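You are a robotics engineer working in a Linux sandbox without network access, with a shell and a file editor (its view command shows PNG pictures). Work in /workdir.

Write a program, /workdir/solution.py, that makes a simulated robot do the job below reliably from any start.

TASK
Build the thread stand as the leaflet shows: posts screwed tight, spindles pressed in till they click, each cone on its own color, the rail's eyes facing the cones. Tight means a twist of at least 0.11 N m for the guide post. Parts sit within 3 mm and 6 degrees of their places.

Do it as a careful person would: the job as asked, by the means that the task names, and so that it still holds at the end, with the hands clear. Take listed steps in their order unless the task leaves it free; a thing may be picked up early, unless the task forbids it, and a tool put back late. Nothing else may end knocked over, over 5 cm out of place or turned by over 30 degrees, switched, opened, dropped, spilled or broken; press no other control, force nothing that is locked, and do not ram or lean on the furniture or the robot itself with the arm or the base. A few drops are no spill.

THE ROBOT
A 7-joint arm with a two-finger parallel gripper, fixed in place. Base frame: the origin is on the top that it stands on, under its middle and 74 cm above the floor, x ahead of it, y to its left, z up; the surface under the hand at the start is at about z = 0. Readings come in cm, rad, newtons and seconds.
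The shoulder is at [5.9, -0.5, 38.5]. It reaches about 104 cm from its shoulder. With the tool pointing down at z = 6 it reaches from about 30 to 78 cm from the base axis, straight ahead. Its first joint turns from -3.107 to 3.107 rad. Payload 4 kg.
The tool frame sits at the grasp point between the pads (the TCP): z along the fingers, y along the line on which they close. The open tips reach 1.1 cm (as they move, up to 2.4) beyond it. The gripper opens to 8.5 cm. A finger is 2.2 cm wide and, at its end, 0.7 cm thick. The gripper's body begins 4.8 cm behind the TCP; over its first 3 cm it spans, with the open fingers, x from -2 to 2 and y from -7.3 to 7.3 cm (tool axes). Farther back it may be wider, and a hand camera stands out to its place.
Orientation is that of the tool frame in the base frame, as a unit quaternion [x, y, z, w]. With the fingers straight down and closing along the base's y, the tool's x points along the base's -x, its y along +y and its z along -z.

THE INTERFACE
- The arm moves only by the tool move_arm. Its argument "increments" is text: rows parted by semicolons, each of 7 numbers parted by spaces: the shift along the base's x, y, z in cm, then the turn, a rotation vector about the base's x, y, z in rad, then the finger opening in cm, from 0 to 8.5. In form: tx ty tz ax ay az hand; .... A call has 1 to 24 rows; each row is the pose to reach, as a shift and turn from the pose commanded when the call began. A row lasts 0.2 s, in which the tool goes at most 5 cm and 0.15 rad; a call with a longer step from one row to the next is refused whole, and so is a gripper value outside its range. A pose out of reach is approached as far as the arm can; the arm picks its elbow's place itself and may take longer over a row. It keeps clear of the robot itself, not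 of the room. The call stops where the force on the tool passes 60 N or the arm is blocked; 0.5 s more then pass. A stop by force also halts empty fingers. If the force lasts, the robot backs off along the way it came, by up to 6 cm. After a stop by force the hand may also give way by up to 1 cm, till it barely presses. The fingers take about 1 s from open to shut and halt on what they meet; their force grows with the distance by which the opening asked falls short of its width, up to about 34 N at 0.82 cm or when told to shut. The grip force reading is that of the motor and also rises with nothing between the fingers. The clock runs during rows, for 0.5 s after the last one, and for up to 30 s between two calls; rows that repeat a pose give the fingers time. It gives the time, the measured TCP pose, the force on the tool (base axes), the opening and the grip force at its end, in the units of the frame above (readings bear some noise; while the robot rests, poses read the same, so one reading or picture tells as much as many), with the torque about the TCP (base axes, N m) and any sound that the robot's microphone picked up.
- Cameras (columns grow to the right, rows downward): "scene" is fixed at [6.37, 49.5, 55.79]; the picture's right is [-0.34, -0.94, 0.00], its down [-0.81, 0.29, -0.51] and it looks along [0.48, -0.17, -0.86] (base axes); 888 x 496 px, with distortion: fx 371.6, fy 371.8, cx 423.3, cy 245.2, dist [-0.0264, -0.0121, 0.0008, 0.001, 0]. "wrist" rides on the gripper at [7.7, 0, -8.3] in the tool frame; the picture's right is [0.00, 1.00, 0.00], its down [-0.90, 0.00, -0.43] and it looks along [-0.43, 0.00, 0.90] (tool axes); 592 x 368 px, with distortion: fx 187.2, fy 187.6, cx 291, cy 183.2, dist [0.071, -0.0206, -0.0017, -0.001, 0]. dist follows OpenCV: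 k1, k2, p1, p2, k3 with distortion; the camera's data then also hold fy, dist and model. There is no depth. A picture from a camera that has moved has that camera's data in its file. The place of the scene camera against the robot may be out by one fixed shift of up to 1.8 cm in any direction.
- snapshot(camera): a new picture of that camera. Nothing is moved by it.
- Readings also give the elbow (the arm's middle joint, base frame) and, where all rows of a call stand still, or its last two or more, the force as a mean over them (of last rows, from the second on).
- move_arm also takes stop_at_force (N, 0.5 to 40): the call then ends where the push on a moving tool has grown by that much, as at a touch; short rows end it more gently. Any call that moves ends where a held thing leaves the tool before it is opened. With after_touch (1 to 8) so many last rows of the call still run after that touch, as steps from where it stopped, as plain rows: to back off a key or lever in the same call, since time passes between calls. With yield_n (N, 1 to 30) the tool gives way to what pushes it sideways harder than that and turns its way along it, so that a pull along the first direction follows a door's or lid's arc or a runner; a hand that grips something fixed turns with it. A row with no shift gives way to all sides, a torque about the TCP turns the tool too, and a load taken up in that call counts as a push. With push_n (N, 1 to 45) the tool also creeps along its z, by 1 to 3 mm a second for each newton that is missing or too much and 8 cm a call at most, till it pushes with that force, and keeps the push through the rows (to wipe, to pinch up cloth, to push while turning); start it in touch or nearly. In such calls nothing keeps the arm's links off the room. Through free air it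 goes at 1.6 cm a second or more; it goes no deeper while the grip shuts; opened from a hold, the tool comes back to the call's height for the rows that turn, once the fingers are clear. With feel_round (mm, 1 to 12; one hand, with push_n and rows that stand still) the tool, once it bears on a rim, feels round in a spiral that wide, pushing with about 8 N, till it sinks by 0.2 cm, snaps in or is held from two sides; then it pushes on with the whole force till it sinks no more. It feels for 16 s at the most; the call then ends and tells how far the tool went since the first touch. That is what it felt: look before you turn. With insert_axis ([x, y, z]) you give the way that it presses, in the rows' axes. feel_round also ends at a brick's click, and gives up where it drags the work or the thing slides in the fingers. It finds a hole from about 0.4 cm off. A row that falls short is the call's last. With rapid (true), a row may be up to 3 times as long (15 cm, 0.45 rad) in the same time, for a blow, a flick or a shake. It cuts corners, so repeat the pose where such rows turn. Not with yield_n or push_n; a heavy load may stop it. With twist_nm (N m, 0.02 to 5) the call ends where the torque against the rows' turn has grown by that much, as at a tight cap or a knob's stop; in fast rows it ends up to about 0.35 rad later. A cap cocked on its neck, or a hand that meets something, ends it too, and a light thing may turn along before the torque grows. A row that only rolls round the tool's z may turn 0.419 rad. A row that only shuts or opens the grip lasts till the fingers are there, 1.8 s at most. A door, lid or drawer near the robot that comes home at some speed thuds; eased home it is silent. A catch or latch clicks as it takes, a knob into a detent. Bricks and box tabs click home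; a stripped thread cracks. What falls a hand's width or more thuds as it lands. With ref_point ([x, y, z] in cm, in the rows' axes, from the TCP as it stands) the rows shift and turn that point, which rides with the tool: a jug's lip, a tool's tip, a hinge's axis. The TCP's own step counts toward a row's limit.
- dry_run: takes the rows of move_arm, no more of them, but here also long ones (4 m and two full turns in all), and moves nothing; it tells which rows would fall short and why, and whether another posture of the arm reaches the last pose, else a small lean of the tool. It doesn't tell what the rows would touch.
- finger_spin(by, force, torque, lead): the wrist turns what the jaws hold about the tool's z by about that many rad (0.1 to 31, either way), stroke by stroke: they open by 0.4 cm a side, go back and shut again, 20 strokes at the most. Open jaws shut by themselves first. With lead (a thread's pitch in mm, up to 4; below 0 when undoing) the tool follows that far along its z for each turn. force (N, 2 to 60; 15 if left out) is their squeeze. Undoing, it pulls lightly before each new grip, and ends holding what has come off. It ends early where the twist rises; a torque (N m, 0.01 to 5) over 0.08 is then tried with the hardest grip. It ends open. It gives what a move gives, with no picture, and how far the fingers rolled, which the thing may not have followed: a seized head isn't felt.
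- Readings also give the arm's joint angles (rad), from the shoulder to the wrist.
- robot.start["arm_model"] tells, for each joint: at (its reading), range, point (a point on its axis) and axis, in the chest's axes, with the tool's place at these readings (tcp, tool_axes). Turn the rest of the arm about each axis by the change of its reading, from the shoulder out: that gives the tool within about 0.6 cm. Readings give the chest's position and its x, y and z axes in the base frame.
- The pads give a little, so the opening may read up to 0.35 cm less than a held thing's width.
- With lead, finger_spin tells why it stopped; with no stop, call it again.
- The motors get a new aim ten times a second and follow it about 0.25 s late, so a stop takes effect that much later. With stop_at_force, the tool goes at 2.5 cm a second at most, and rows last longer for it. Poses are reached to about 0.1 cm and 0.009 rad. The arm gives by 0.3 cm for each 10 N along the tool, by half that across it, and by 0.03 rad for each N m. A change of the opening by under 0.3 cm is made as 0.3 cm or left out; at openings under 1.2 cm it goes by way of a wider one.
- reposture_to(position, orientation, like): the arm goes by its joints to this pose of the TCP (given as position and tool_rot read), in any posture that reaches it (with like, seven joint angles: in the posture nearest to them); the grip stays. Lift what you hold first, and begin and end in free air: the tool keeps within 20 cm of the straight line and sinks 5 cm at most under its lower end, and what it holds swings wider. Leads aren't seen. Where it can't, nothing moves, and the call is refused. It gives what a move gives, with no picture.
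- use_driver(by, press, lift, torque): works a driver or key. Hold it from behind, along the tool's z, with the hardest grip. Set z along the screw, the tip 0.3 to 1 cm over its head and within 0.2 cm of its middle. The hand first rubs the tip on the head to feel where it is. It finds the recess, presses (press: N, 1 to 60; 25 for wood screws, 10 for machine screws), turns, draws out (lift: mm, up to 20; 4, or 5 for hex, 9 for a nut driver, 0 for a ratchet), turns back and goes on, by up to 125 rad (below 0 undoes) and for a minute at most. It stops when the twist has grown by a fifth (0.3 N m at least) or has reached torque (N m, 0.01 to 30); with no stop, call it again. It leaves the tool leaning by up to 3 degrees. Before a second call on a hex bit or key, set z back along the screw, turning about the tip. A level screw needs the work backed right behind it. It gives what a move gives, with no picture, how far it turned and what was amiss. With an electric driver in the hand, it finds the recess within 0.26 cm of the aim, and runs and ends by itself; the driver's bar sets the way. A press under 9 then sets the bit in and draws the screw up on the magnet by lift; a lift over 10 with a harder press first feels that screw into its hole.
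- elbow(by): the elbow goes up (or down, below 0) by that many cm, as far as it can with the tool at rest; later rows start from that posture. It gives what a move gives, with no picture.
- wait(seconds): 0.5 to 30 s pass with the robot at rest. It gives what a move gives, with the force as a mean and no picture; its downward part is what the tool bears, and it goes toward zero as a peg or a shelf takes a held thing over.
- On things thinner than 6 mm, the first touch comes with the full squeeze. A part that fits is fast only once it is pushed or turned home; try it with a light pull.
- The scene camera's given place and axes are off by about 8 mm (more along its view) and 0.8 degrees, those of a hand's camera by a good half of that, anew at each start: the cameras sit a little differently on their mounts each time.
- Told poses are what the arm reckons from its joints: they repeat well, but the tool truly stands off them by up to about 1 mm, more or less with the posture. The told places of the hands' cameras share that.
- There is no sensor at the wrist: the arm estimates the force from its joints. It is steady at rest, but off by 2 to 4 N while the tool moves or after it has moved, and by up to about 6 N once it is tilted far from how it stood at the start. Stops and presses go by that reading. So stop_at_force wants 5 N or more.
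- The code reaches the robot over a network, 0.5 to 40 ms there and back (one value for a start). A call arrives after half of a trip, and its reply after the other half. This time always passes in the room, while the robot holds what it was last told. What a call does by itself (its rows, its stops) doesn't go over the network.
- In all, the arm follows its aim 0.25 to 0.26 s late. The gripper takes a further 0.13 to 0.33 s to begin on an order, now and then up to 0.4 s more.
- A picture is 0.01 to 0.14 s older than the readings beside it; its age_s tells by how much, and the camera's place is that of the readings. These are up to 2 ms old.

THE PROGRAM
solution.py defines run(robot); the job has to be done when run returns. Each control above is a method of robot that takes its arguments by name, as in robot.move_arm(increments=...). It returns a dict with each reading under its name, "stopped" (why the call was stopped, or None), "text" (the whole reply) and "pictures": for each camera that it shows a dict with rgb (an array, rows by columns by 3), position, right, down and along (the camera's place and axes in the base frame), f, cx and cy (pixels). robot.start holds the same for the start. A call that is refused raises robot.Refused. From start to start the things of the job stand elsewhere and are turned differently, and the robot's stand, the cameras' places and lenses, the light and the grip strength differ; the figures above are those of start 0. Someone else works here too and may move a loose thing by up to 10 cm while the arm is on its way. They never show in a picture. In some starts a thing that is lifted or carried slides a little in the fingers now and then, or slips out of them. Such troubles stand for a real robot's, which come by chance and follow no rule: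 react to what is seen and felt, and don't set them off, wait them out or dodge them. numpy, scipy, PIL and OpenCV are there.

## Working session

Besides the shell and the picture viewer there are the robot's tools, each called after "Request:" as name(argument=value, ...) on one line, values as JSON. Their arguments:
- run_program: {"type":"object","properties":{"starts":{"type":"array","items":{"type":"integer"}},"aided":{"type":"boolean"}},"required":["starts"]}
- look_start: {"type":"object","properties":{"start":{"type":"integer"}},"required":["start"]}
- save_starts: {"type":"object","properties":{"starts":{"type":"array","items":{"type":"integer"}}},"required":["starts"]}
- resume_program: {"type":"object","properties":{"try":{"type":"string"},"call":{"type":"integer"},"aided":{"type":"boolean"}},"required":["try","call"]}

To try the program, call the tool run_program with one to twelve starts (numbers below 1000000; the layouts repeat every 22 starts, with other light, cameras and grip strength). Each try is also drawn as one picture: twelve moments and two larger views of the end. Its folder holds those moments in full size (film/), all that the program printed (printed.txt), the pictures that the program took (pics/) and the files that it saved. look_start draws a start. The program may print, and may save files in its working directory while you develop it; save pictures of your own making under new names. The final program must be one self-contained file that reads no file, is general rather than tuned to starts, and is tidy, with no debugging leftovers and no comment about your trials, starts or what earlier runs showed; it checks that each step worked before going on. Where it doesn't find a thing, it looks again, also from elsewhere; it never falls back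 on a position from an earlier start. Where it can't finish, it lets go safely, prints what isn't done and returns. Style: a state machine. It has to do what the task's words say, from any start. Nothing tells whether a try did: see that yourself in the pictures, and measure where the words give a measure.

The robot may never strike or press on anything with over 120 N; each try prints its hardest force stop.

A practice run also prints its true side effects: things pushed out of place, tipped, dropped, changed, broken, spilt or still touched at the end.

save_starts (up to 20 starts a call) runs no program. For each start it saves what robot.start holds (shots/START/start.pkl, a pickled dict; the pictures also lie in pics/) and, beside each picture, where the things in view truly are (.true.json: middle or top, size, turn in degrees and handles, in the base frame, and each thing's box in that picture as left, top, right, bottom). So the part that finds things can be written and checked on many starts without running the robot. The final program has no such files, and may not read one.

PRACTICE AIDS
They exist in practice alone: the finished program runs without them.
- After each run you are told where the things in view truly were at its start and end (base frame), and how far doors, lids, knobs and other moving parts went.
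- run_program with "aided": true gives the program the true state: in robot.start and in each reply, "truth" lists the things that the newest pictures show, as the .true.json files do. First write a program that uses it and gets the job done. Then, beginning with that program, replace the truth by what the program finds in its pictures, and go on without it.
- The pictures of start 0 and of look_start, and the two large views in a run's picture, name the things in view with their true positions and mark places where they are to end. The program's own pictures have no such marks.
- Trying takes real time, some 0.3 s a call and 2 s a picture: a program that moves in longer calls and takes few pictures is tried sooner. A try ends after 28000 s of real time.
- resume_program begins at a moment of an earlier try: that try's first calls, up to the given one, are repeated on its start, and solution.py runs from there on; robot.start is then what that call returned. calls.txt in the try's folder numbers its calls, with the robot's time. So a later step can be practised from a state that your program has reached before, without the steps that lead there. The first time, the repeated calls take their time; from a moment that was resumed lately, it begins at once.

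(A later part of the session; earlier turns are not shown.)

```bash
cd /workdir; sed -n 1,200p runs/019_start7/trace.txt
```

```text
== find_base #0 t=0  q=[-0.6  1.8  0.3  0.9  2.4]
== survey #4 t=6  q=[-0.1  1.6  0.1  0.9 -0. ]
   search pink cone True at [11.29 70.07  5.92] err [ 0.09 -0.13 -0.08] tilt 0.0/0
   search yellow cone True at [23.74 66.93  5.95] err [ 0.04 -0.17 -0.05] tilt 0.0/0
   search blue cone True at [41.52 68.62  5.94] err [ 0.02 -0.18 -0.06] tilt 0.1/0
   search rail True at [51.86 53.02  1.84] err [-0.04 -0.18 -0.16] tilt 90.1/0 yaw -25.7/-26.0
   search guide post True at [59.71 17.24  9.2 ] err [-0.09 -0.06 -0.1 ] tilt 0.3/0
   search guide post True at [66.   23.59  9.19] err [-0.1  -0.11 -0.11] tilt 0.8/0
   search spindle True at [53.39 23.53  5.43] err [-0.01 -0.17 -0.17] tilt 0.1/0
   search spindle True at [64.   34.14  5.39] err [ 0.   -0.16 -0.21] tilt 0.2/0
   search spindle True at [58.69 28.85  5.41] err [-0.01 -0.15 -0.19] tilt 0.2/0
   search pincushion True at [29.45 82.84  3.4 ] err [ 0.05 -0.06 -0.  ] tilt 0.0/0
== calibrate_closely #20 t=25  q=[-0.3  1.9  0.2  0.5 -0.2]
   measure #32 pink cone q=0.89 at [11.23 70.11  5.94] err [ 0.03 -0.09 -0.06] tilt 0.0/0
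   measure #32 yellow cone q=0.90 at [23.72 66.97  5.99] err [ 0.02 -0.13 -0.01] tilt 0.0/0
   measure #32 blue cone q=0.91 at [41.51 68.63  6.02] err [ 0.01 -0.17  0.02] tilt 0.0/0
   measure #32 rail q=0.95 at [51.86 53.03  1.94] err [-0.04 -0.17 -0.06] tilt 89.9/0 yaw -25.8/-26.0
   measure #32 guide post q=0.82 at [59.72 17.22  9.28] err [-0.08 -0.08 -0.02] tilt 0.6/0
   measure #32 guide post q=0.79 at [65.97 23.63  9.24] err [-0.13 -0.07 -0.06] tilt 0.1/0
   measure #32 spindle q=0.76 at [53.37 23.55  5.54] err [-0.03 -0.15 -0.06] tilt 0.1/0
   measure #32 spindle q=0.80 at [63.97 34.15  5.57] err [-0.03 -0.15 -0.03] tilt 0.2/0
   measure #32 spindle q=0.77 at [58.67 28.86  5.58] err [-0.03 -0.14 -0.02] tilt 0.2/0
   measure #32 pincushion q=0.70 at [29.43 82.77  3.34] err [ 0.03 -0.13 -0.06] tilt 0.0/0
   base [0.2377, 0.6729, -0.1908, -0.0005, -0.0058, -0.0026] [42.86 40.95  3.88] 134.15 [ 0.06 -0.12 -0.02]
== choose #32 t=71  q=[-0.4  1.4  0.8  1.1  0.8]
== make_plan #32 t=71 guide post q=[-0.4  1.4  0.8  1.1  0.8]
   plan roll 43 tilt 1 hold [ 0.   0.  12.8] -> seated True [44.93 28.74  4.28] roll 39 tilt 0
== approach #32 t=71 guide post q=[-0.4  1.4  0.8  1.1  0.8]
   base True [42.83 40.97  3.88] 134.21 [ 0.04 -0.11 -0.02]
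   measure #36 guide post q=0.72 at [59.82 17.32  9.29] err [ 0.02  0.02 -0.01] tilt 0.1/0
== grip #36 t=79 guide post q=[-0.3  1.3  0.2  1.1  0.6]
   #38 move_a {'stop_a': 12} [59.79, 17.36, 14.03] F [0.3, -0.5, 1.5] w 3.63   
== carry #39 t=85 guide post q=[-0.3  1.4  0.3  0.9  0.6]
== align #42 t=89 guide post q=[-0.3  1.7  0.3  0.8  0.4]
   held #43 q=0.77 slid [-0.12  0.07 -0.02] [-0.11 -0.25 -0.  ] at [44.96 28.64 14.92] err [ 0.06 -0.06  0.12] tilt 0.3/0
   base True [42.86 40.96  3.88] 134.16 [ 0.06 -0.12 -0.02]
== sink #44 t=90 guide post q=[-0.3  1.7  0.3  0.8  0.4]
   #45 move_a {'stop_a': 9} [44.89, 28.87, 17.18] F [0.1, -0.5, -0.5] w 1.76 stopped in row 9: the force on the tool changed by as much a  
   sunk -> screw h=0.52 off [-0.03  0.07]
== screw #45 t=93 guide post q=[-0.3  1.7  0.3  0.8  0.4]
   #46 finger {'by': 31, 'lead': 1.0, 'torque': 0.25} [44.9, 28.84, 16.95] F [-0.4, -0.6, -0.5] w 2.65   16.755
   #47 finger {'by': 31, 'lead': 1.0, 'torque': 0.25} [44.84, 28.87, 16.89] F [-0.5, -0.7, -0.8] w 2.65 the twist at the wrist rose to the torque asked for  8.308
== release #47 t=208 guide post q=[ 0.3  1.7 -0.3  0.8 -1.5]
== verify #50 t=210 guide post q=[ 0.4  1.6 -0.3  0.9 -1.5]
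   base True [42.83 40.84  3.88] 134.01 [ 0.04 -0.22 -0.02]
   measure #50 guide post q=0.79 at [44.85 28.71 11.89] err [-0.05 -0.19 -0.01] tilt 0.1/0
   seated True off [ 0.09 -0.04]
== choose #50 t=210 guide post q=[ 0.4  1.6 -0.3  0.9 -1.5]
== accept #50 t=210 guide post q=[ 0.4  1.6 -0.3  0.9 -1.5]
== choose #50 t=210 guide post q=[ 0.4  1.6 -0.3  0.9 -1.5]
== make_plan #50 t=210 guide post q=[ 0.4  1.6 -0.3  0.9 -1.5]
   plan roll -37 tilt 0 hold [ 0.   0.  12.8] -> seated True [30.69 43.31  4.28] roll -30 tilt 0
== approach #50 t=210 guide post q=[ 0.4  1.6 -0.3  0.9 -1.5]
   base False [42.83 40.84  3.88] 134.01 [ 0.04 -0.22 -0.02]
   measure #54 guide post q=0.68 at [66.2  23.56  9.3 ] err [ 0.1  -0.14 -0.  ] tilt 0.4/0
== grip #54 t=216 guide post q=[ 0.1  0.9 -0.1  1.3 -0.6]
   #56 move_a {'stop_a': 12} [66.16, 23.53, 14.02] F [-0.8, -1.3, 0.1] w 3.63   
== carry #57 t=222 guide post q=[ 0.1  1.  -0.1  1.1 -0.6]
   #60 move_a {} [30.84, 43.68, 20.95] F [-0.4, -2.0, 20.2] w 1.76   
!! carry: the arm was stopped on its way
== recover #60 t=228 guide post q=[-0.1  1.6  0.1  0.9 -0.6]
== carry #60 t=228 guide post q=[-0.1  1.6  0.1  0.9 -0.6]
== put_down #62 t=231 guide post q=[-0.1  1.3  0.1  1.  -0.7]
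   held #63 q=0.53 slid [-2.58  0.35  2.58] [ -0.33 -27.36   0.13] at [13.44 55.61  8.99] err [-4.36 -0.59  0.39] tilt 27.0/31
!! put_down: the guide post slipped out of the fingers
== recover #64 t=234 guide post q=[ 0.2  1.9  0.7  0.3 -1.5]
== let_down #64 t=234 guide post q=[ 0.2  1.9  0.7  0.3 -1.5]
== inspect #66 t=237 guide post q=[ 0.   1.9  0.8  0.5 -1.7]
   base False [42.83 40.84  3.88] 134.01 [ 0.04 -0.22 -0.02]
   measure #73 guide post q=0.00 at [11.63 52.94  9.34] err [0.73 0.64 7.14] tilt 0.3/90
   search guide post True at [10.99 52.23  2.  ] err [ 0.09 -0.07 -0.2 ] tilt 92.6/90 yaw -136.0/-47.0
   measure #76 guide post q=0.67 at [10.94 52.23  2.19] err [ 0.04 -0.07 -0.01] tilt 90.5/90 yaw -136.3/-47.0
== choose #76 t=249 guide post q=[-0.4  1.6  0.1  0.6 -2. ]
== make_plan #76 t=249 guide post q=[-0.4  1.6  0.1  0.6 -2. ]
   plan roll -41 tilt 0 hold [0.   1.65 7.5 ] -> seated False [22.98 57.62  2.2 ] roll -81 tilt 0
== approach #76 t=249 guide post q=[-0.4  1.6  0.1  0.6 -2. ]
   base False [42.83 40.84  3.88] 134.01 [ 0.04 -0.22 -0.02]
   measure #80 guide post q=0.72 at [10.95 52.21  2.09] err [ 0.05 -0.09 -0.11] tilt 89.6/90 yaw -136.4/-47.0
== grip #80 t=257 guide post q=[-0.5  1.6  0.6  0.7 -1.2]
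   #82 move_a {'stop_a': 12} [11.35, 52.56, 3.74] F [0.5, -1.2, 0.0] w 3.63   
== carry #83 t=262 guide post q=[-0.4  1.5  0.6  0.7 -1.2]
== put_down #86 t=268 guide post q=[-0.3  1.3  0.4  0.8 -1.7]
   held #87 q=0.82 slid [0.06 0.08 0.09] [-0.    0.95  0.  ] at [15.05 57.51  3.88] err [ 0.05 -0.09 -0.22] tilt 91.2/91 yaw 180.0/-91.0
   #89 move_a {'stop_a': 7} [15.48, 57.66, 3.76] F [-0.4, 0.7, 0.8] w 1.76 stopped in row 11: the force on the tool changed by as much   
== inspect #91 t=274 guide post q=[-0.3  1.3  0.4  0.8 -1.6]
   base False [42.83 40.84  3.88] 134.01 [ 0.04 -0.22 -0.02]
   measure #98 guide post q=0.79 at [15.1  57.46  2.18] err [ 0.   -0.14 -0.02] tilt 89.9/90 yaw -180.0/-90.0
   measure #101 guide post q=0.80 at [15.11 57.46  2.15] err [ 0.01 -0.14 -0.05] tilt 90.2/90 yaw -179.9/-90.0
== choose #101 t=283 guide post q=[-0.4  1.7 -0.1  0.4 -2.1]
== make_plan #101 t=283 guide post q=[-0.4  1.7 -0.1  0.4 -2.1]
   plan roll -118 tilt 50 hold [-0.55  2.06 12.8 ] -> seated True [30.69 43.31  4.28] roll -41 tilt 42
== approach #101 t=283 guide post q=[-0.4  1.7 -0.1  0.4 -2.1]
   base True [43.01 40.86  3.88] 134.18 [ 0.22 -0.22 -0.02]
   measure #105 guide post q=0.73 at [15.24 57.46  2.17] err [ 0.14 -0.14 -0.03] tilt 89.4/90 yaw 179.8/-90.0
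== grip #105 t=290 guide post q=[-0.1  0.7  0.8  1.6 -2. ]
   #107 move_a {'stop_a': 12} [10.48, 57.95, 4.29] F [0.4, 0.2, 2.0] w 3.63   
== carry #108 t=296 guide post q=[-0.1  0.8  0.8  1.4 -2.1]
== align #111 t=303 guide post q=[-0.7  1.5 -0.1  1.  -1.2]
   held #112 q=0.77 slid [ 0.03  0.05 -0.19] [ 0.07  1.09 -0.27] at [31.05 43.16 15.01] err [ 0.05 -0.14  0.01] tilt 1.0/1
   base True [42.87 40.93  3.88] 134.35 [ 0.07 -0.16 -0.02]
== sink #114 t=305 guide post q=[-0.7  1.4 -0.1  1.  -1.2]
   #115 move_a {'stop_a': 9} [32.49, 42.38, 16.95] F [-0.3, -1.8, -1.7] w 1.76 stopped in row 10: the force on the tool changed by as much   
   sunk -> release h=0.44 off [0.07 0.03]
== release #115 t=307 guide post q=[-0.7  1.4 -0.1  1.  -1.1]
== verify #118 t=310 guide post q=[-0.7  1.4 -0.1  1.1 -1.1]
   base True [42.81 40.86  3.88] 134.33 [ 0.01 -0.13 -0.02]
   measure #118 guide post q=0.82 at [30.59 43.31 12.18] err [-0.11 -0.09 -0.12] tilt 0.0/0
   seated True off [0.08 0.01]
== choose #118 t=310 guide post q=[-0.7  1.4 -0.1  1.1 -1.1]
   #119 elbow {'by': 15} [34.38, 41.2, 19.14] F [0.3, -1.9, -3.7] w 3.09   
== make_plan #119 t=312 guide post q=[-0.2  1.4 -0.5  1.2 -0.8]
   plan roll -45 tilt 0 hold [ 0.   0.  12.8] None
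== approach #119 t=312 guide post q=[-0.2  1.4 -0.5  1.2 -0.8]
   base True [42.83 40.89  3.88] 134.25 [ 0.04 -0.09 -0.02]
   measure #123 guide post q=0.76 at [30.62 43.3  12.29] err [-0.08 -0.1  -0.01] tilt 0.2/0
== grip #123 t=317 guide post q=[-0.2  1.5  0.1  1.  -0.9]
   #125 move_a {'stop_a': 12} [30.71, 43.18, 17.08] F [-0.8, -1.5, -0.5] w 3.67   
== sink #126 t=322 guide post q=[-0.1  1.6  0.1  0.8 -0.9]
   #127 move_a {'stop_a': 9} [30.67, 43.39, 17.11] F [-1.7, 0.4, -0.8] w 1.76 stopped in row 4: the force on the tool changed by as much a  
   sunk -> screw h=0.43 off [ 0.13 -0.05]
== screw #127 t=324 guide post q=[-0.1  1.6  0.1  0.8 -0.9]
   #128 finger {'by': 31, 'lead': 1.0, 'torque': 0.25} [30.65, 43.35, 16.9] F [0.1, -1.1, -0.2] w 2.65   15.359
   #129 finger {'by': 31, 'lead': 1.0, 'torque': 0.25} [30.68, 43.42, 16.79] F [-0.7, -1.2, 0.1] w 2.65 the twist at the wrist rose to the torque asked for  9.652
== release #129 t=448 guide post q=[ 0.   1.7  0.   0.8 -0.9]
== verify #132 t=451 guide post q=[ 0.   1.6  0.   0.9 -0.9]
   base True [42.82 40.89  3.88] 134.30 [ 0.03 -0.1  -0.02]
   measure #132 guide post q=0.73 at [30.62 43.3  11.89] err [-0.08 -0.1  -0.01] tilt 0.1/0
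   seated True off [0.04 0.03]
== choose #132 t=451 guide post q=[ 0.   1.6  0.   0.9 -0.9]
== accept #132 t=451 guide post q=[ 0.   1.6  0.   0.9 -0.9]
== choose #132 t=451 guide post q=[ 0.   1.6  0.   0.9 -0.9]
== make_plan #132 t=451 spindle q=[ 0.   1.6  0.   0.9 -0.9]
   plan roll -29 tilt 0 hold [0.   0.   5.95] -> seated True [48.56 35.01  2.68] roll -24 tilt 0
== approach #132 t=451 spindle q=[ 0.   1.6  0.   0.9 -0.9]
   base False [42.82 40.89  3.88] 134.30 [ 0.03 -0.1  -0.02]
   measure #136 spindle q=0.80 at [58.68 28.83  5.54] err [-0.02 -0.17 -0.06] tilt 0.1/0
== grip #136 t=456 spindle q=[ 0.1  1.2 -0.1  1.  -0.5]
   #138 move_a {'stop_a': 12} [58.66, 28.81, 7.35] F [-1.3, -1.8, 0.1] w 2.83   
== carry #139 t=461 spindle q=[ 0.1  1.3 -0.1  0.8 -0.5]
== align #142 t=464 spindle q=[ 0.   1.5  0.   0.8 -0.4]
   held #143 q=0.81 slid [-0.    0.11  0.02] [-0.03 -0.4  -0.  ] at [48.57 34.85  9.84] err [-0.03 -0.15  0.04] tilt 0.5/0
   base True [42.77 40.89  3.88] 134.19 [-0.02 -0.09 -0.02]
== sink #144 t=466 spindle q=[ 0.   1.5  0.   0.8 -0.4]
   #145 move_a {'stop_a': 9} [48.52, 35.15, 8.68] F [-0.5, -0.7, 0.5] w 1.01 stopped in row 11: the force on the tool changed by as much   
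   sunk -> press h=-1.16 off [-0.   -0.03]
== press #145 t=468 spindle q=[ 0.   1.5  0.   0.7 -0.4]
   #147 move_a {} [48.52, 35.15, 8.66] F [-2.9, -2.8, 12.1] w 1.01   
   #148 move_a {} [48.53, 35.16, 8.65] F [-4.2, -4.2, 17.6] w 1.01   
   #149 move_a {} [48.5, 35.11, 8.55] F [-5.2, -5.5, 21.9] w 1.01  snap 
== release #150 t=473 spindle q=[ 0.   1.5  0.   0.7 -0.4]
== verify #153 t=476 spindle q=[ 0.   1.5  0.   0.8 -0.4]
   base True [42.78 40.85  3.88] 134.23 [-0.02 -0.13 -0.02]
   measure #153 spindle q=0.67 at [48.53 34.98  6.79] err [ 0.03 -0.12 -0.01] tilt 0.3/0
   seated True off [-0.01 -0.03]
== choose #153 t=476 spindle q=[ 0.   1.5  0.   0.8 -0.4]
== accept #153 t=476 spindle q=[ 0.   1.5  0.   0.8 -0.4]
== choose #153 t=476 spindle q=[ 0.   1.5  0.   0.8 -0.4]
== make_plan #153 t=476 spindle q=[ 0.   1.5  0.   0.8 -0.4]
   plan roll -26 tilt 0 hold [0.   0.   5.95] -> seated True [42.78 40.85  2.68] roll -33 tilt 0
== approach #153 t=476 spindle q=[ 0.   1.5  0.   0.8 -0.4]
   base True [42.74 40.93  3.88] 134.27 [-0.06 -0.05 -0.02]
   measure #157 spindle q=0.86 at [53.35 23.57  5.55] err [-0.05 -0.13 -0.05] tilt 0.1/0
== grip #157 t=479 spindle q=[ 0.   1.5 -0.1  0.8 -0.4]
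   #159 move_a {'stop_a': 12} [53.29, 23.56, 7.32] F [0.0, -1.3, 0.9] w 2.83   
== carry #160 t=485 spindle q=[ 0.   1.6 -0.1  0.6 -0.4]
== align #163 t=490 spindle q=[-0.1  1.5  0.1  0.8 -0.4]
   held #164 q=0.81 slid [-0.02  0.07 -0.02] [ 0.03 -0.21  0.  ] at [42.71 40.82  9.79] err [ 0.01 -0.18 -0.01] tilt 0.1/0
   base True [42.76 40.86  3.88] 134.21 [-0.03 -0.12 -0.02]
== sink #165 t=491 spindle q=[-0.1  1.5  0.1  0.8 -0.4]
   #166 move_a {'stop_a': 9} [42.73, 40.94, 8.63] F [1.0, -0.7, 0.1] w 1.01 stopped in row 11: the force on the tool changed by as much   
   sunk -> press h=-1.18 off [0.02 0.  ]
== press #166 t=494 spindle q=[-0.1  1.5  0.1  0.7 -0.4]
   #168 move_a {} [42.76, 40.95, 8.62] F [-1.4, -2.3, 11.3] w 1.01   
   #169 move_a {} [42.76, 40.95, 8.61] F [-2.8, -3.9, 16.8] w 1.01   
   #170 move_a {} [42.76, 40.96, 8.6] F [-3.4, -5.1, 23.3] w 1.01   
   #171 move_a {} [42.73, 40.94, 8.5] F [-4.1, -6.3, 26.6] w 1.01  snap 
== release #172 t=500 spindle q=[-0.1  1.5  0.1  0.7 -0.4]
== verify #175 t=503 spindle q=[-0.1  1.4  0.1  0.9 -0.4]
   base True [42.8  40.87  3.88] 134.21 [ 0.01 -0.11 -0.02]
   measure #175 spindle q=0.64 at [42.83 40.88  6.79] err [ 0.03 -0.12 -0.01] tilt 0.2/0
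   seated True off [-0.01 -0.03]
== choose #175 t=503 spindle q=[-0.1  1.4  0.1  0.9 -0.4]
== accept #175 t=503 spindle q=[-0.1  1.4  0.1  0.9 -0.4]
== choose #175 t=503 spindle q=[-0.1  1.4  0.1  0.9 -0.4]
== make_plan #175 t=503 spindle q=[-0.1  1.4  0.1  0.9 -0.4]
   plan roll -16 tilt 0 hold [0.   0.   5.95] -> seated True [37.08 46.76  2.68] roll -11 tilt 0
== approach #175 t=503 spindle q=[-0.1  1.4  0.1  0.9 -0.4]
   base False [42.8  40.87  3.88] 134.21 [ 0.01 -0.11 -0.02]
   measure #179 spindle q=0.85 at [64.01 34.17  5.55] err [ 0.01 -0.13 -0.05] tilt 0.1/0
== grip #179 t=506 spindle q=[-0.   0.8  0.   1.2 -0.3]
   #181 move_a {'stop_a': 12} [64.02, 34.07, 7.3] F [-0.6, -0.3, 0.3] w 2.83   
== carry #182 t=512 spindle q=[-0.   0.8  0.   1.1 -0.3]
== align #185 t=518 spindle q=[-0.1  1.4  0.1  0.8 -0.3]
   held #186 q=0.90 slid [-0.06  0.07 -0.04] [ 0.01 -0.15  0.  ] at [37.06 46.62  9.88] err [-0.04 -0.18 -0.02] tilt 0.4/0
   base True [42.81 40.84  3.88] 134.27 [ 0.01 -0.15 -0.02]
== sink #187 t=520 spindle q=[-0.1  1.4  0.1  0.8 -0.3]
   #188 move_a {'stop_a': 9} [37.1, 46.85, 8.62] F [-0.3, -0.8, 1.7] w 1.01 stopped in row 11: the force on the tool changed by as much   
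   sunk -> press h=-1.17 off [ 0.01 -0.01]
== press #188 t=522 spindle q=[-0.1  1.4  0.1  0.8 -0.3]
   #189 move_a {} [37.11, 46.86, 8.61] F [-1.4, -2.3, 7.6] w 1.01   
```

```bash
cd /workdir; cat src/70_job.py
```

```text
# ---------------------------------------------------------------- the job

MOST_STEPS, MOST_TRIES, MOST_TOUCHES = 500, 14, 7  # in all; fresh starts for a seat; goes at a seat with one grip
HOVER = 1.8  # of a carried part over its first touch
TIGHT, POST_TORQUE = 0.11, 0.25  # N m
HARDEST_PRESS = 48


def dither(count):
    """Level shifts that wind outward from none, for a part that misses its seat."""
    return 0.05 * np.sqrt(count) * heading(2.4 * count)


class Job:
    """A state machine: each state is a method that returns the next one, or None at the end."""

    def __init__(self, robot):
        self.robot, self.scene = robot, Scene()
        self.arm = Arm(robot, self.scene)
        self.planner = Planner(self.arm)
        self.seats = seats_of(self.scene)
        self.seat = self.part = self.plan = self.inspected = None
        self.views = []
        self.doubted = np.zeros(3)  # the last place at which a part was hard to make out from over it
        self.touches = self.surveys = self.final_checks = 0

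    def run(self):
        state, steps = self.find_base, 0
        while state:
            steps += 1
            try:
                state = state() if steps < MOST_STEPS else self.finish()
            except (Setback, self.robot.Refused, ValueError, cv2.error) as trouble:
                print(f"{state.__name__}: {trouble}")
                state = self.recover if steps < MOST_STEPS + 3 else None
        missing = [seat.name for seat in self.seats if seat.part is None]
        print("Not done: " + "; ".join(missing) if missing else "The thread stand is built.")

    # -- getting to know the table

    def find_base(self):
        scene, arm = self.scene, self.arm
        self.surveys += 1
        if self.surveys > 4:
            return self.finish
        fixed = View(self.robot.snapshot(camera="scene")["pictures"]["scene"], np.zeros(6))
        aim = fixed.pose.p - fixed.pose.axis * fixed.pose.p[2] / fixed.pose.axis[2]
        scene.base, alike = search_base([fixed], aim, 40)
        here, there = bearing(arm.tool.p - arm.shoulder), bearing(aim - arm.shoulder)
        targets = [at_height(arm.shoulder, 0) + 58 * heading(a) for a in (there, here, 2 * there - here)]
        for target in ([scene.base.p] if alike > 0.75 else []) + targets:
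            self.views = arm.look_at(target, 40, 0, 15 * DEG)
            scene.base, alike = search_base(self.views, target, 35) if self.views else (None, 0)
            if alike > 0.75:
                return self.survey
        raise Setback("the base is not to be seen")

    def survey(self):
        """Sees the whole mat from high up, and learns how the wrist camera sits."""
        scene, arm = self.scene, self.arm
        middle = scene.base([*BOARD_MIDDLE, 0])
        sideways = heading(bearing(middle - arm.shoulder) + np.pi / 2)
        for offset, roll, pitch in ((-24, 0, 15), (-8, 90, 0), (8, -90, 0), (24, 0, 15), (34, 0, 25)):
            self.views += arm.look_at(middle + offset * sideways, 37, roll * DEG, pitch * DEG)
        scene.learn_colour(self.views)
        for view in self.views:
            scene.classify(view)
        scene.mount, scene.base, miss = calibrate(self.views, scene.base)
        scene.mat, alike = search_mat(self.views, middle)
        if miss > 0.5 or alike < 0.4:
            raise Setback("the pictures of the base and the mat do not agree")
        scene.bank = search_bank(self.views, scene.mat)
        self.find_parts()
        scene.holders = []
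        scene.add_holder(scene.posts)
        scene.add_holder(scene.spindles)
        scene.surveyed = True
        return self.calibrate_closely

    def calibrate_closely(self):
        scene = self.scene
        close = [view for roll, pitch in ((-90, 0), (0, 12), (90, 0), (90, -24))
                 for view in self.arm.look_at(scene.base.p, 20, roll * DEG, pitch * DEG)]
        mount, base, miss = calibrate(self.views + close, scene.base)
        if miss > 0.35:
            scene.surveyed = False
            raise Setback("the base has moved while it was measured")
        scene.mount, scene.base = mount, base
        for part in scene.others():
            scene.measure(part, self.views)
        return self.choose if all(part.pose for part in scene.parts) else self.search_table

    def find_parts(self):
        """Checks every loose part against the last views, then looks for those not seen; tells whether all are."""
        scene = self.scene
        for part in scene.others():
            if not part.done and any(scene.is_missing(part, view) for view in self.views):
                scene.refuted.append(part.middle)
                part.pose = None
        for part in scene.parts:
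            if part.pose is None:
                scene.search(part, self.views)
        return all(part.pose for part in scene.parts)

    def search_table(self):
        """Looks the mat over from new places until every part is found again."""
        scene, arm = self.scene, self.arm
        for stations in (((0, 0, 0), (26, 0, 0), (-26, 0, 0)),
                         ((-38, 0, 45), (-10, -8, -90), (14, -8, 90), (42, 0, -45)),
                         ((24, 10, 90), (0, 12, -90), (-24, 10, 90))):
            self.views = [view for x, y, roll in stations
                          for view in arm.look_at(scene.mat([x, y, 0]), 37, roll * DEG, 12 * DEG * (roll == 0))]
            scene.track_base(self.views)
            if self.views and self.find_parts():
                break
        return self.choose

    def look_round(self, target, distance, count):
        """Adds views of a point from other sides till there are so many, and measures the base in them."""
        for _ in range(count - len(self.views)):
            self.views += self.arm.look_at(target, distance, unlike=self.views)
        if not self.views:
            raise Setback("there is no place to look from")
        self.scene.track_base(self.views)

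    # -- picking a part up

    def choose(self):
        """Takes the next open seat, and the part that is in the way on the base or else easiest to bring."""
        base = self.scene.base
        self.seat = seat = next((seat for seat in self.seats if seat.part is None), None)
        if seat is None:
            return self.check_all
        seat.tries += 1
        parts = [part for part in seat.parts if part.pose and not part.done]
        if not parts:
            seat.tries += 3
            return self.search_table if seat.tries <= MOST_TRIES else self.finish
        self.part = part = min(parts, key=lambda part: (
            not seat.holds(part, base), part.setbacks // 2, self.scene.ground(part.middle) < BASE_TOP, not part.upright,
            np.linalg.norm(part.middle - base([*seat.place, 0]))))
        if part.home and seat.holds(part, base):
            return self.accept
        if seat.tries > MOST_TRIES:
            return self.finish
        self.arm.right_elbow()
        return self.make_plan if part.upright or part is self.inspected else self.inspect

    def locate(self):
        """Measures the part in the last views, or else searches them round its place; tells whether it is found."""
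        scene, part, middle = self.scene, self.part, self.part.middle
        quality = scene.measure(part, self.views, rough=True)
        if quality < FOUND:
            scene.refuted.append(middle)
        return quality > CERTAIN or scene.search(part, self.views, middle, 30)

    def inspect(self):
        """Measures the part closely from two sides, and once more from across if it lies."""
        part, self.views = self.part, []
        self.look_round(part.middle, 24, 2)
        found = self.locate()
        if found and not part.upright:
            self.views += self.arm.look_at(part.middle, 20, unlike=self.views, about=part.pose.axis)
            found = self.locate()
        if not found:
            return self.search_table
        self.inspected = part
        return self.choose if self.find_parts() or self.seat.tries > 3 else self.search_table

    def make_plan(self):
        part, seat, planner = self.part, self.seat, self.planner
        self.inspected = None
        if seat.shape in (POST, SPINDLE) and seat.holds(part, self.scene.base):
            self.plan = planner.in_place(part)
        else:
            self.plan = planner.to_seat(part, seat) or planner.to_free_spot(part, seat)
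        if self.plan is None:
            raise Setback(f"there is no way to grip the {part.name}")
        return self.approach

    def approach(self):
        """Goes over the part, and measures it once more from there."""
        scene, arm, part, plan = self.scene, self.arm, self.part, self.plan
        hold = part.pose.inverse() @ plan.pick
        gates = [plan.pick.shifted(-back * plan.pick.axis) for back in np.arange(5, 12)]
        tips = np.array([part.distance(gate([0, 0, 2.4])) for gate in gates])
        gate = gates[np.argmax(np.minimum(tips, 2.5))]
        arm.travel(arm.drawn_in(gate), plan.opening)
        view, before, middle = arm.look(), part.pose, part.middle
        scene.track_base([view])
        if scene.measure(part, [view]) < FOUND or np.linalg.norm(part.middle - middle) > 0.7:
            rechecked = np.linalg.norm(self.doubted - middle) < 0.5
            part.pose, self.doubted = before, middle
            if not rechecked or scene.is_missing(part, view):
                print(f"the {part.name} is not seen where it was")
                return self.inspect
        if self.seat.tries < 4 and any(scene.is_missing(other, view) for other in scene.others(part) if not other.done):
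            print("another part is not where it was")
            return self.search_table
        if part.upright:
            part.pose = Pose(part.pose.p, swing(before.axis, part.pose.axis) @ before.R)
            plan.pick = plan.pick.shifted(part.pose(hold.p) - plan.pick.p)
            grip = plan.pick.inverse() @ part.pose
            plan.grip = Pose(grip.p * [1, 0, 1], swing(grip.axis, grip.axis * [1, 0, 1]) @ grip.R)
        else:
            plan.pick = part.pose @ hold
        return self.grip

    def grip(self):
        arm, part, plan = self.arm, self.part, self.plan
        back = (plan.pick.p - arm.tool.p) @ plan.pick.axis
        arm.go_straight(plan.pick.shifted(-min(back, 5) * plan.pick.axis))
        if arm.go_straight(plan.pick, step=0.5, stop_at_force=12):
            raise Setback(f"the hand met something on its way to the {part.name}")
        arm.set_fingers(0)
        if not -0.45 < arm.width - plan.width < 0.45 + plan.askew:
            raise Setback(f"the fingers closed on {arm.width:.1f} cm, not on the {part.name}")
        arm.held, arm.held_width = part, arm.width
        arm.grip = plan.grip if arm.width - plan.width < 0.45 else arm.tool.inverse() @ part.pose
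        part.pose, part.home, self.touches = arm.tool @ arm.grip, False, 0
        return self.carry if plan.goal else self.sink

    # -- bringing it to its seat

    def carry(self):
        """Lifts the part and brings it over its goal."""
        arm, seat = self.arm, self.seat
        if arm.gaps([arm.tool])[0] < 1.2:
            arm.back_out(UP)
        if self.plan.seated:
            self.plan = self.planner.onward(self.part, seat)
        rise = HOVER + (seat.entry - seat.home if self.plan.seated else 0)
        arm.travel((self.plan.goal @ arm.grip.inverse()).shifted(rise * UP))
        return self.align if self.plan.seated else self.put_down

    def measure_in_hand(self):
        """Measures how the part lies in the fingers, and gives the picture."""
        arm = self.arm
        view = arm.look()
        if self.scene.measure_held(arm.held, arm.tool, view) < 0.25:
            print(f"the {arm.held.name} is hard to make out in the fingers")
            arm.held.pose = arm.tool @ arm.grip
        arm.grip = arm.tool.inverse() @ arm.held.pose
        return view

    def put_down(self):
        """Sets the part on the mat, to grip it afresh."""
        arm, part, goal = self.arm, self.part, self.plan.goal
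        self.measure_in_hand()
        arm.bring(arm.grip.p, part.pose.p, swing(part.pose.axis, goal.axis))
        arm.lower(max(part.pose.p[2] - goal.p[2], 0), 7)
        self.withdraw()
        return self.inspect

    def withdraw(self):
        self.arm.let_go()
        self.arm.back_out(-self.arm.tool.axis)

    def height(self):
        """Of the held part's lower end over the base's top."""
        return self.part.pose.p[2] - self.scene.base.p[2]

    def align(self):
        """Measures part and base in one picture, and brings the part upright to just over its seat."""
        scene, arm, part, seat = self.scene, self.arm, self.part, self.seat
        self.touches += 1
        if self.touches > MOST_TOUCHES:
            raise Setback(f"the {part.name} does not go into its seat")
        scene.track_base([self.measure_in_hand()])
        if seat.shape is RAIL:
            foot, axis = UP * RAIL.length / 2, part.pose.R[:, 1] * np.sign(part.pose.R[2, 1])
            goal = scene.base([*seat.place, seat.entry + RAIL.half[1] + HOVER])
        else:
            foot, axis = np.zeros(3), part.pose.axis
            goal = scene.base([*seat.place, seat.entry + 0.5]) + dither(self.touches - 1)
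        lean = angle_between(axis, UP)
        if lean > 5 * DEG or np.linalg.norm((part.pose(foot) - goal)[:2]) > 1.5:
            print(f"the {part.name} has slid in the fingers, or the base has moved")
            return self.carry
        if lean > 1 * DEG:
            arm.bring(arm.grip(foot), part.pose(foot), swing(axis, UP))
        if seat.shape is RAIL:
            return self.mount_rail
        arm.bring(arm.grip(foot), goal)
        return self.sink

    def sink(self):
        """Pushes a round part gently down into its seat, feeling for the way if it bears on a rim."""
        arm, part, seat = self.arm, self.part, self.seat
        arm.lower(max(self.height() - seat.home, 0), 9)
        if self.height() > seat.sunk and seat.shape in (POST, SPINDLE, CUSHION):
            arm.follow([arm.aim] * 2, push_n=12, feel_round=3, insert_axis=[0, 0, -1])
        if self.height() > seat.sunk:
            self.measure_in_hand()
        if self.height() > seat.sunk:
            arm.go_straight(Pose(arm.tool.p + (seat.entry + HOVER - self.height()) * UP, arm.aim.R), step=0.6)
            return self.align
        if not arm.stopped:
            arm.go_straight(arm.tool)
        if seat.shape not in (POST, SPINDLE):
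            part.home = True
        if part.home or tilt_of(arm.tool) > 6 * DEG or np.linalg.norm(arm.grip.inverse().p[:2]) > 0.4:
            return self.release
        return self.screw if seat.shape is POST else self.press

    def screw(self):
        arm, part = self.arm, self.part
        arm.held = None
        for _ in range(4):
            arm.note(self.robot.finger_spin(by=31, lead=1.0, torque=POST_TORQUE))
            arm.opening = arm.width
            if arm.stopped:
                break
        slipping = re.search(r"at about ([0-9.]+) N m", arm.stopped)
        part.home = "torque asked" in arm.stopped or bool(slipping and float(slipping.group(1)) > 1.4 * TIGHT)
        if not part.home:
            raise Setback(f"the post has not come tight: {arm.stopped}")
        return self.release

    def press(self):
        """Presses harder and harder till the click, giving way to the side; with no click, tries a light pull."""
        arm, part = self.arm, self.part
        start, slack = arm.aim, arm.force
        for _ in range(14):
            push = arm.force - slack
            if part.home or push[2] > HARDEST_PRESS or arm.shift(0.015 * push * [1, 1, 0] - 0.35 * UP, step=0.2):
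                break
        bottom = Pose(arm.tool.p, start.R)
        if not part.home:
            arm.go_straight(bottom.shifted(0.6 * UP), step=0.4)
            part.home = arm.tool.p[2] - bottom.p[2] < 0.35
        arm.go_straight(bottom, step=0.6)
        return self.release

    def find_pins(self):
        """The tops of the two pins in the order of the rail's holes, from a look past the rail at the nearer post."""
        scene, arm, rail = self.scene, self.arm, self.part
        sides = [arm.aim.shifted(side * scene.base.R[:, 1]) for side in (-3.2, 3.2)]
        arm.go_straight(sides[np.argmax(np.minimum(arm.gaps(sides), 1.5) + [arm.reaches(side) for side in sides])])
        view = arm.look()
        scene.track_base([view])
        pins = scene.base(np.c_[STUDS, [POST.length] * 2])
        pins = pins if (pins[1] - pins[0]) @ rail.pose.axis > 0 else pins[::-1]
        post = min(scene.posts, key=lambda post: np.linalg.norm(post.middle - view.pose.p))
        if scene.measure(post, [view]) > FOUND:
            offset = min(post.pose(UP * POST.length) - pins, key=np.linalg.norm)
            pins = pins + offset * [1, 1, 0] * (np.linalg.norm(offset) < 0.5)
        return pins

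    def mount_rail(self):
        """Lowers the rail onto the pins; an end that bears on its pin is lifted a little and tried beside."""
        arm, rail, seat = self.arm, self.part, self.seat
        pins, middle = self.find_pins(), UP * RAIL.length / 2
        for count in range(13):
            holes = rail.pose(RAIL.hole_centres)
            heights = holes[:, 2] - RAIL.half[1] - self.scene.base.p[2]
            if heights.max() < seat.sunk:
                rail.home = True
                return self.release
            free = heights > seat.entry - 0.5
            lift = seat.entry + 0.35 - heights[free].min() if free.any() else 0.2
            aims = np.where(free[:, None], pins + dither(count), holes)
            for _ in range(3):
                turn = wrap(bearing(aims[1] - aims[0]) - bearing(rail.pose.axis))
                arm.bring(arm.grip(middle), at_height(aims.mean(0), holes[:, 2].mean() + lift), rot(turn * UP))
                if abs(wrap(bearing(aims[1] - aims[0]) - bearing(rail.pose.axis))) < 0.004:
                    break
            arm.lower(heights.mean() + lift - seat.home, 6 if free.any() else 12)
            self.measure_in_hand()
        arm.shift((seat.entry + HOVER - heights.min()) * UP, step=0.4)
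        self.touches += 1
        return self.align

    # -- making sure

    def release(self):
        part, seat = self.part, self.seat
        if part.shape is not RAIL:
            part.pose = Pose(self.scene.base([*seat.place, 0 if part.shape is POST and part.home else seat.home]))
        self.withdraw()
        self.views = [self.arm.look()]
        return self.verify

    def seen_seated(self):
        """Whether the last views show the part in its seat; None if they do not tell."""
        scene, part, felt = self.scene, self.part, self.part.pose
        for rough, least in ((False, FOUND), (True, CERTAIN)):
            if scene.measure(part, self.views, rough) > least:
                return self.seat.holds(part, scene.base)
            part.pose = felt
        return False if any(scene.is_missing(part, view) for view in self.views) else None

    def verify(self):
        """Sees whether the part has stayed where it was left, from up to three sides."""
        part, felt = self.part, self.part.pose
        for count in (1, 2, 3):
            part.pose = felt
            self.look_round(part.middle, 24, count)
            seated = self.seen_seated()
            if seated:
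                return self.choose
        if seated is None:
            print(f"the {part.name} is hard to make out in its seat")
            return self.choose
        print(f"the {part.name} is not in its seat")
        part.home = False
        return self.inspect

    def accept(self):
        self.seat.part, self.part.done = self.part, True
        return self.choose

    def check_all(self):
        """Looks the whole stand over, and opens again any seat that does not show its part."""
        self.final_checks, self.views = self.final_checks + 1, []
        if self.final_checks > 4:
            return self.finish
        self.look_round(self.scene.base([*BOARD_MIDDLE, 6]), 30, 2)
        for self.seat in self.seats:
            self.part, left = self.seat.part, self.seat.part.pose
            if self.part.shape is not SPINDLE and self.seen_seated() is False:
                self.seat.part, self.part.done, self.part.pose, self.views = None, False, left, []
                return self.verify
        return self.finish

    # -- when things go wrong

    def let_down(self):
        """Lowers what is held till it rests, lets go and gets the hand clear."""
        arm = self.arm
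        if arm.held:
            arm.lower(max(arm.held.pose.p[2] - self.scene.ground(arm.held.pose.p), 0), 8)
        self.withdraw()

    def recover(self):
        """Gets the hand empty and clear, and takes stock."""
        if self.arm.held and self.plan.seated:
            self.plan.seated = False
            self.plan = self.planner.onward(self.part)
            return self.carry
        if self.plan:
            self.planner.failed.append(self.plan.pick)
        self.let_down()
        if not self.scene.surveyed:
            return self.find_base
        if self.part and self.part.pose and not self.part.done and self.part is not self.inspected:
            self.inspected = self.part
            self.part.setbacks += 1
            return self.inspect
        return self.choose

    def finish(self):
        """Leaves the hand empty and well clear of everything."""
        if self.arm.held or self.arm.gaps([self.arm.tool])[0] < 1.5:
            self.let_down()
        return None


def run(robot):
    Job(robot).run()
```

```bash
cd /workdir; cat src/50_arm.py
```

```text
# ---------------------------------------------------------------- the arm

DOWN = np.diag([1.0, -1.0, -1.0])  # the tool with its fingers down and its x along the base's x
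CAMERA = np.array([7.7, 0.0, -8.3])  # in the tool's frame
UPPER_ARM, FOREARM, WRIST_TO_TCP, WRIST_REACH = 42.1, 31.4, 30.95, 72.3
WIDE_OPEN = 8.5


class Setback(Exception):
    """Something did not go as planned; the job backs off and takes stock."""


class Slip(Setback):
    """The held part has left the fingers."""


def tool_at(point, yaw, pitch=0.0):
    """A tool pose whose x is headed along yaw and whose fingers are pitched that way."""
    return Pose(point, rot(yaw * UP) @ DOWN @ rot([0, pitch, 0]))


def tilt_of(tool):
    return angle_between(tool.axis, -UP)


class Linkage:
    """The arm's joints, to foresee what they do along a way."""

    def __init__(self, start):
        model, chest = start["arm_model"], np.array(start["chest position"])
        self.rest, self.limits = np.array(model["at"]), np.transpose(model["range"])
        self.points, self.axes = model["point"] + chest, unit(np.array(model["axis"]))
        self.tool = Pose(model["tcp"] + chest, np.transpose(model["tool_axes"]))

    def forward(self, joints):
        """The tool's pose, and how it moves (in m and rad) with each joint."""
        frame, lines = Pose([0, 0, 0]), []
        for point, axis, angle in zip(self.points, self.axes, joints - self.rest):
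            lines.append((frame(point), frame.R @ axis))
            turn = rot(angle * axis)
            frame = frame @ Pose(point - turn @ point, turn)
        tool, (points, axes) = frame @ self.tool, map(np.array, zip(*lines))
        return tool, np.vstack([np.cross(axes, tool.p - points).T / 100, axes.T])

    def follows(self, joints, goals):
        """Whether the joints, moving as little as they can, take the tool through poses with the wrist still bent."""
        least_bend = min(0.2, joints[5] - 0.05) if joints[5] > 0 else -np.inf
        for goal in goals:
            for _ in range(4):
                tool, slopes = self.forward(joints)
                miss = np.r_[(goal.p - tool.p) / 100, rotvec(goal.R @ tool.R.T)]
                step = slopes.T @ np.linalg.solve(slopes @ slopes.T + 1e-4 * np.eye(6), miss)
                joints = np.clip(joints + step / max(1, np.abs(step).max() / 0.3), *self.limits)
            if np.abs(miss).max() > 0.01 or joints[5] < least_bend or abs(joints[6]) > 2.95:
                return False
        return True


class Arm:
    def __init__(self, robot, scene):
        self.robot, self.scene, self.linkage = robot, scene, Linkage(robot.start)
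        self.held = self.grip = None  # the part in the fingers, and its pose in the tool's frame
        self.held_width = 0.0
        self.opening = WIDE_OPEN
        self.note(robot.start)
        self.aim = self.tool  # the pose commanded, round which the measured one scatters
        self.shoulder = at_height(self.linkage.points[0], self.linkage.points[1][2])

    def note(self, reply, aim=None):
        """Takes in the readings after a call that was to end at the aim."""
        self.tool = Pose(reply["position"], Rotation.from_quat(reply["tool_rot"]).as_matrix())
        self.joints, self.width = np.array(reply["joint angles"]), reply["grip_width"]
        self.force, self.stopped = np.array(reply["contact_force"]), reply.get("stopped") or ""
        self.aim = self.tool if self.stopped or aim is None else aim
        miss = self.aim.inverse() @ self.tool
        if abs(self.force[2]) < 4 and (np.linalg.norm(miss.p) > 0.17 or np.linalg.norm(rotvec(miss.R)) > 0.015):
            self.aim = self.tool
        part = self.held
        if part:
            part.pose = self.tool @ self.grip
            if part.shape is SPINDLE and any(sound in str(reply.get("heard")) for sound in ("snap", "click")):
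                part.home = True
            if "left the tool" in self.stopped or self.width < 0.6 * self.held_width:
                self.held, part.pose = None, Pose(at_height(part.pose.p, self.scene.ground(part.pose.p)), part.pose.R)
                raise Slip(f"the {part.name} slipped out of the fingers")
        return reply

    def span(self, tool):
        """From the shoulder to the wrist."""
        return tool.p - WRIST_TO_TCP * tool.axis - self.shoulder

    def wrist(self, tool):
        """The twist, bend and roll of the last three joints at a pose, with the elbow straight up."""
        span = self.span(tool)
        far = np.linalg.norm(span)
        cosine = (FOREARM ** 2 + far ** 2 - UPPER_ARM ** 2) / (2 * FOREARM * far)
        dip = np.arccos(np.clip(cosine, -1, 1)) - np.arcsin(span[2] / far)
        x, y, z = tool.R.T @ rot(bearing(span) * UP) @ rot([0, dip, 0])
        hinge = np.array([0, -z[2], z[1]])
        return -np.arctan2(z[1], -z[2]), np.arccos(np.clip(z[0], -1, 1)), np.arctan2(hinge @ x, -hinge @ y)

    def roll(self, tool):
        return self.wrist(tool)[2]

    def reaches(self, tool):
        """Whether a pose is in easy reach; a wrist that is nearly straight would spin round."""
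        if not 30 < np.linalg.norm(self.span(tool)) < WRIST_REACH:
            return False
        twist, bend, roll = self.wrist(tool)
        return abs(twist) < 1.5 and 0.35 < bend < 1.85 and abs(roll) < 2.8

    def coordinates(self, tool):
        """Position, heading and lean of a pose; a straight line in them keeps the last joint in its range."""
        near = bearing(self.span(tool)) + (self.joints[6] if tool is self.tool else self.roll(tool))
        yaw = near + wrap(bearing((swing(tool.axis, -UP) @ tool.R)[:, 0]) - near)
        return np.r_[tool.p, yaw, (rot(-yaw * UP) @ rotvec(swing(-UP, tool.axis)))[:2]]

    def drawn_in(self, tool):
        """The pose, brought nearer if it is out of reach."""
        span = self.span(tool)
        excess = np.hypot(*span[:2]) - np.sqrt(max(WRIST_REACH ** 2 - span[2] ** 2, 0))
        return tool.shifted(-max(excess, 0) * unit(span * [1, 1, 0]))

    def line(self, stops, step):
        """Poses along straight lines through coordinates."""
        poses = []
        for a, b in zip(stops, stops[1:]):
            count = np.ceil(max(np.linalg.norm((b - a)[:3]) / step, np.linalg.norm((b - a)[3:]) / 0.1) - 0.01)
            for c in np.linspace(a, b, int(count) + 1)[1:]:
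                poses.append(self.drawn_in(Pose(c[:3], rot(c[3] * UP) @ rot([c[4], c[5], 0]) @ DOWN)))
        return poses

    def clearance(self, tools, opening, load=None, but=(), floors=1.0):
        """The gap that the hand keeps at each pose; load is (shape, grip) of a part in it."""
        balls = hand_balls(opening)
        if load:
            own = load[0].balls()
            balls = np.vstack([balls, np.c_[load[1](own[:, :3]), own[:, 3]]])
        return self.scene.clearance(np.array([tool(balls[:, :3]) for tool in tools]), balls[:, 3], but, floors)

    def gaps(self, tools, opening=None):
        """Clearances of the hand as it is now, with what it holds."""
        if self.held:
            return self.clearance(tools, self.width, (self.held.shape, self.grip), [self.held])
        return self.clearance(tools, opening or self.opening)

    def rows(self, tools):
        """The poses as text; a turn goes on past a half turn without a jump."""
        rows, last = [], np.zeros(3)
        for tool in tools:
            turn = rotvec(tool.R @ self.aim.R.T)
            last = min((turn, turn - 2 * np.pi * unit(turn)), key=lambda way: np.linalg.norm(way - last))
            rows.append(" ".join(f"{value:.4f}" for value in (*(tool.p - self.aim.p), *last, self.opening)))
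        return ";".join(rows)

    def follow(self, tools, **options):
        """Moves through poses a row apart; tells whether it was stopped on the way."""
        for i in range(0, len(tools), 24):
            self.note(self.robot.move_arm(increments=self.rows(tools[i:i + 24]), **options), tools[i:i + 24][-1])
            if self.stopped:
                return True
        return False

    def can_follow(self, tools):
        """Asks the robot whether it could go through these poses."""
        picked = [tools[i] for i in np.unique(np.linspace(0, len(tools) - 1, 24).round().astype(int))]
        try:
            return "fall short" not in self.robot.dry_run(increments=self.rows(picked))["text"]
        except self.robot.Refused:
            return False

    def routes(self, goal):
        """Yields ways to a pose, up, over and down, that keep clear of everything, the lowest first."""
        start, end = self.coordinates(self.tool), self.coordinates(goal)
        margin = min(1.5, *(self.gaps([self.tool, goal]) - 0.15))
        for height in [None, *np.arange(max(start[2], end[2]), 44, 2.5)]:
            a, b = (np.r_[c[:2], height or c[2], c[3:]] for c in (start, end))
            unleaning = [np.r_[a[:4], 0, 0], np.r_[b[:4], 0, 0]]
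            for turns in ([], [np.r_[a[:3], b[3:]]], [np.r_[b[:3], a[3:]]], unleaning):
                stops = [start, a, *turns, b, end]
                tools = self.line(stops, 2.5 if self.held else 3.5) or [goal]
                if self.gaps(self.line(stops, 1.2) or tools).min() > margin and self.linkage.follows(self.joints, tools):
                    yield tools

    def route(self, goal):
        """The first of the free ways to a pose that the arm can follow; None if there is none."""
        return next(filter(self.can_follow, islice(self.routes(goal), 5)), None)

    def detour(self, goal):
        """A way to a pose after the elbow is righted, here or else with the fingers down over that pose."""
        self.right_elbow(0)
        tools = self.route(goal)
        for height in () if tools else (12, 20, 28):
            over = self.drawn_in(tool_at(goal.p + height * UP, self.coordinates(goal)[3]))
            way = self.gaps([over])[0] > 1.5 and self.route(over)
            if way:
                self.travel(over, tools=way)
                self.right_elbow(0)
                return self.route(goal)
        return tools

    def travel(self, goal, opening=None, tools=None):
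        """Goes to a pose through free air, by the poses given or a way of its own."""
        opening = 0.0 if self.held else opening or self.opening
        if not tools and abs(opening - self.opening) > 0.3 and self.gaps([self.tool], opening)[0] > 0.3:
            self.set_fingers(opening)
        tools = tools or self.route(goal) or self.detour(goal)
        if tools is None:
            raise Setback("there is no free way for the hand")
        if self.follow(tools + tools[-1:]) or np.linalg.norm(self.tool.p - goal.p) > 0.8:
            raise Setback("the arm was stopped on its way")
        if abs(opening - self.opening) > 0.3:
            self.set_fingers(opening)

    def go_straight(self, goal, step=1.0, **options):
        """Goes straight to a pose nearby; tells whether it was stopped on the way."""
        shift, turn = goal.p - self.aim.p, rotvec(goal.R @ self.aim.R.T)
        count = int(max(np.linalg.norm(shift) / step, np.linalg.norm(turn) / 0.06)) + 1
        return self.follow([Pose(self.aim.p + t * shift, rot(t * turn) @ self.aim.R)
                            for t in np.linspace(0, 1, count + 1)[1:]], **options)

    def shift(self, by, step=1.0, **options):
        return self.go_straight(self.aim.shifted(by), step, **options)

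    def bring(self, own, point, turn=np.eye(3)):
        """Brings a point of the tool's frame to a point nearby, turning the tool as well."""
        goal = Pose(point - turn @ self.tool.R @ own, turn @ self.aim.R)
        self.go_straight(goal)
        if self.aim is self.tool and not self.stopped:
            self.go_straight(goal)

    def lower(self, by, force):
        """Goes down to a touch that is due after so far, slowly at the last; tells whether it touched."""
        depths = np.r_[np.arange(by - 1.0, 0.2, -0.45)[::-1], np.arange(by + 1.0, max(by - 0.9, 0.05), -0.2)[::-1]]
        return self.follow([self.aim.shifted(-depth * UP) for depth in depths], stop_at_force=force)

    def back_out(self, way, most=14.0):
        """Moves the way given until the hand and its load are in free air."""
        lengths = np.arange(0.5, most, 0.5)
        tools = [self.tool.shifted(way * length) for length in lengths]
        gaps = np.where([np.linalg.norm(self.span(tool)) < WRIST_REACH + 0.5 for tool in tools], self.gaps(tools), -9)
        self.go_straight(Pose(tools[np.argmax(np.minimum(gaps, 1.7))].p, self.aim.R), step=1.2)

    def set_fingers(self, opening):
        self.opening = float(np.clip(opening, 0, WIDE_OPEN))
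        self.follow([self.aim] * 2)

    def let_go(self):
        self.held = None
        self.set_fingers(self.width + 1.3)

    def right_elbow(self, allowed=0.55):
        """Brings the elbow back up if it has wandered to one side."""
        if abs(self.joints[2]) > allowed:
            self.note(self.robot.elbow(by=15), self.aim)

    def look(self):
        """A picture from the wrist camera."""
        picture = self.robot.snapshot(camera="wrist")["pictures"]["wrist"]
        view = View(picture, self.scene.mount, self.tool, self.width)
        if self.scene.mat_colour is not None:
            self.scene.classify(view)
        return view

    def viewpoint(self, target, distance, roll, pitch):
        """The tool pose that has the target ahead of the fingers in the picture, from this distance."""
        tool = tool_at([0, 0, 0], bearing(target - self.shoulder) + roll, pitch)
        return tool.shifted(target - tool(CAMERA + distance * np.array([-0.21, 0, 0.98])))

    def look_at(self, target, distance, roll=None, pitch=12 * DEG, unlike=(), about=np.zeros(3)):
        """Takes a picture of a point from a free place near the angles asked, and unlike some views about an axis.

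        Gives a list with the view in it, or an empty one if there is no such place.
        """
        roll = np.clip(self.roll(self.tool), -2, 2) if roll is None else roll
        across, choices = np.eye(3) - np.outer(about, about), []
        for more, turn, lean in grid([0, 4, 9], np.arange(-135, 136, 22.5) * DEG, np.arange(-24, 37, 12) * DEG):
            tool = self.viewpoint(target, distance + more, turn, lean)
            parallaxes = [angle_between(across @ (tool(CAMERA) - target), across @ (view.pose.p - target)) for view in unlike]
            if self.reaches(tool) and min(parallaxes, default=1) > 0.4:
                choices.append((more / 10 + abs(turn - roll) / 2 + 2 * abs(lean - pitch), tool))
        tools = [tool for _, tool in sorted(choices, key=lambda choice: choice[0])]
        for tool in islice((tool for tool in tools if self.gaps([tool], WIDE_OPEN)[0] > 2), 12):
            way = self.route(tool)
            if way:
                self.travel(tool, WIDE_OPEN, way)
                return [self.look()]
        return []
```

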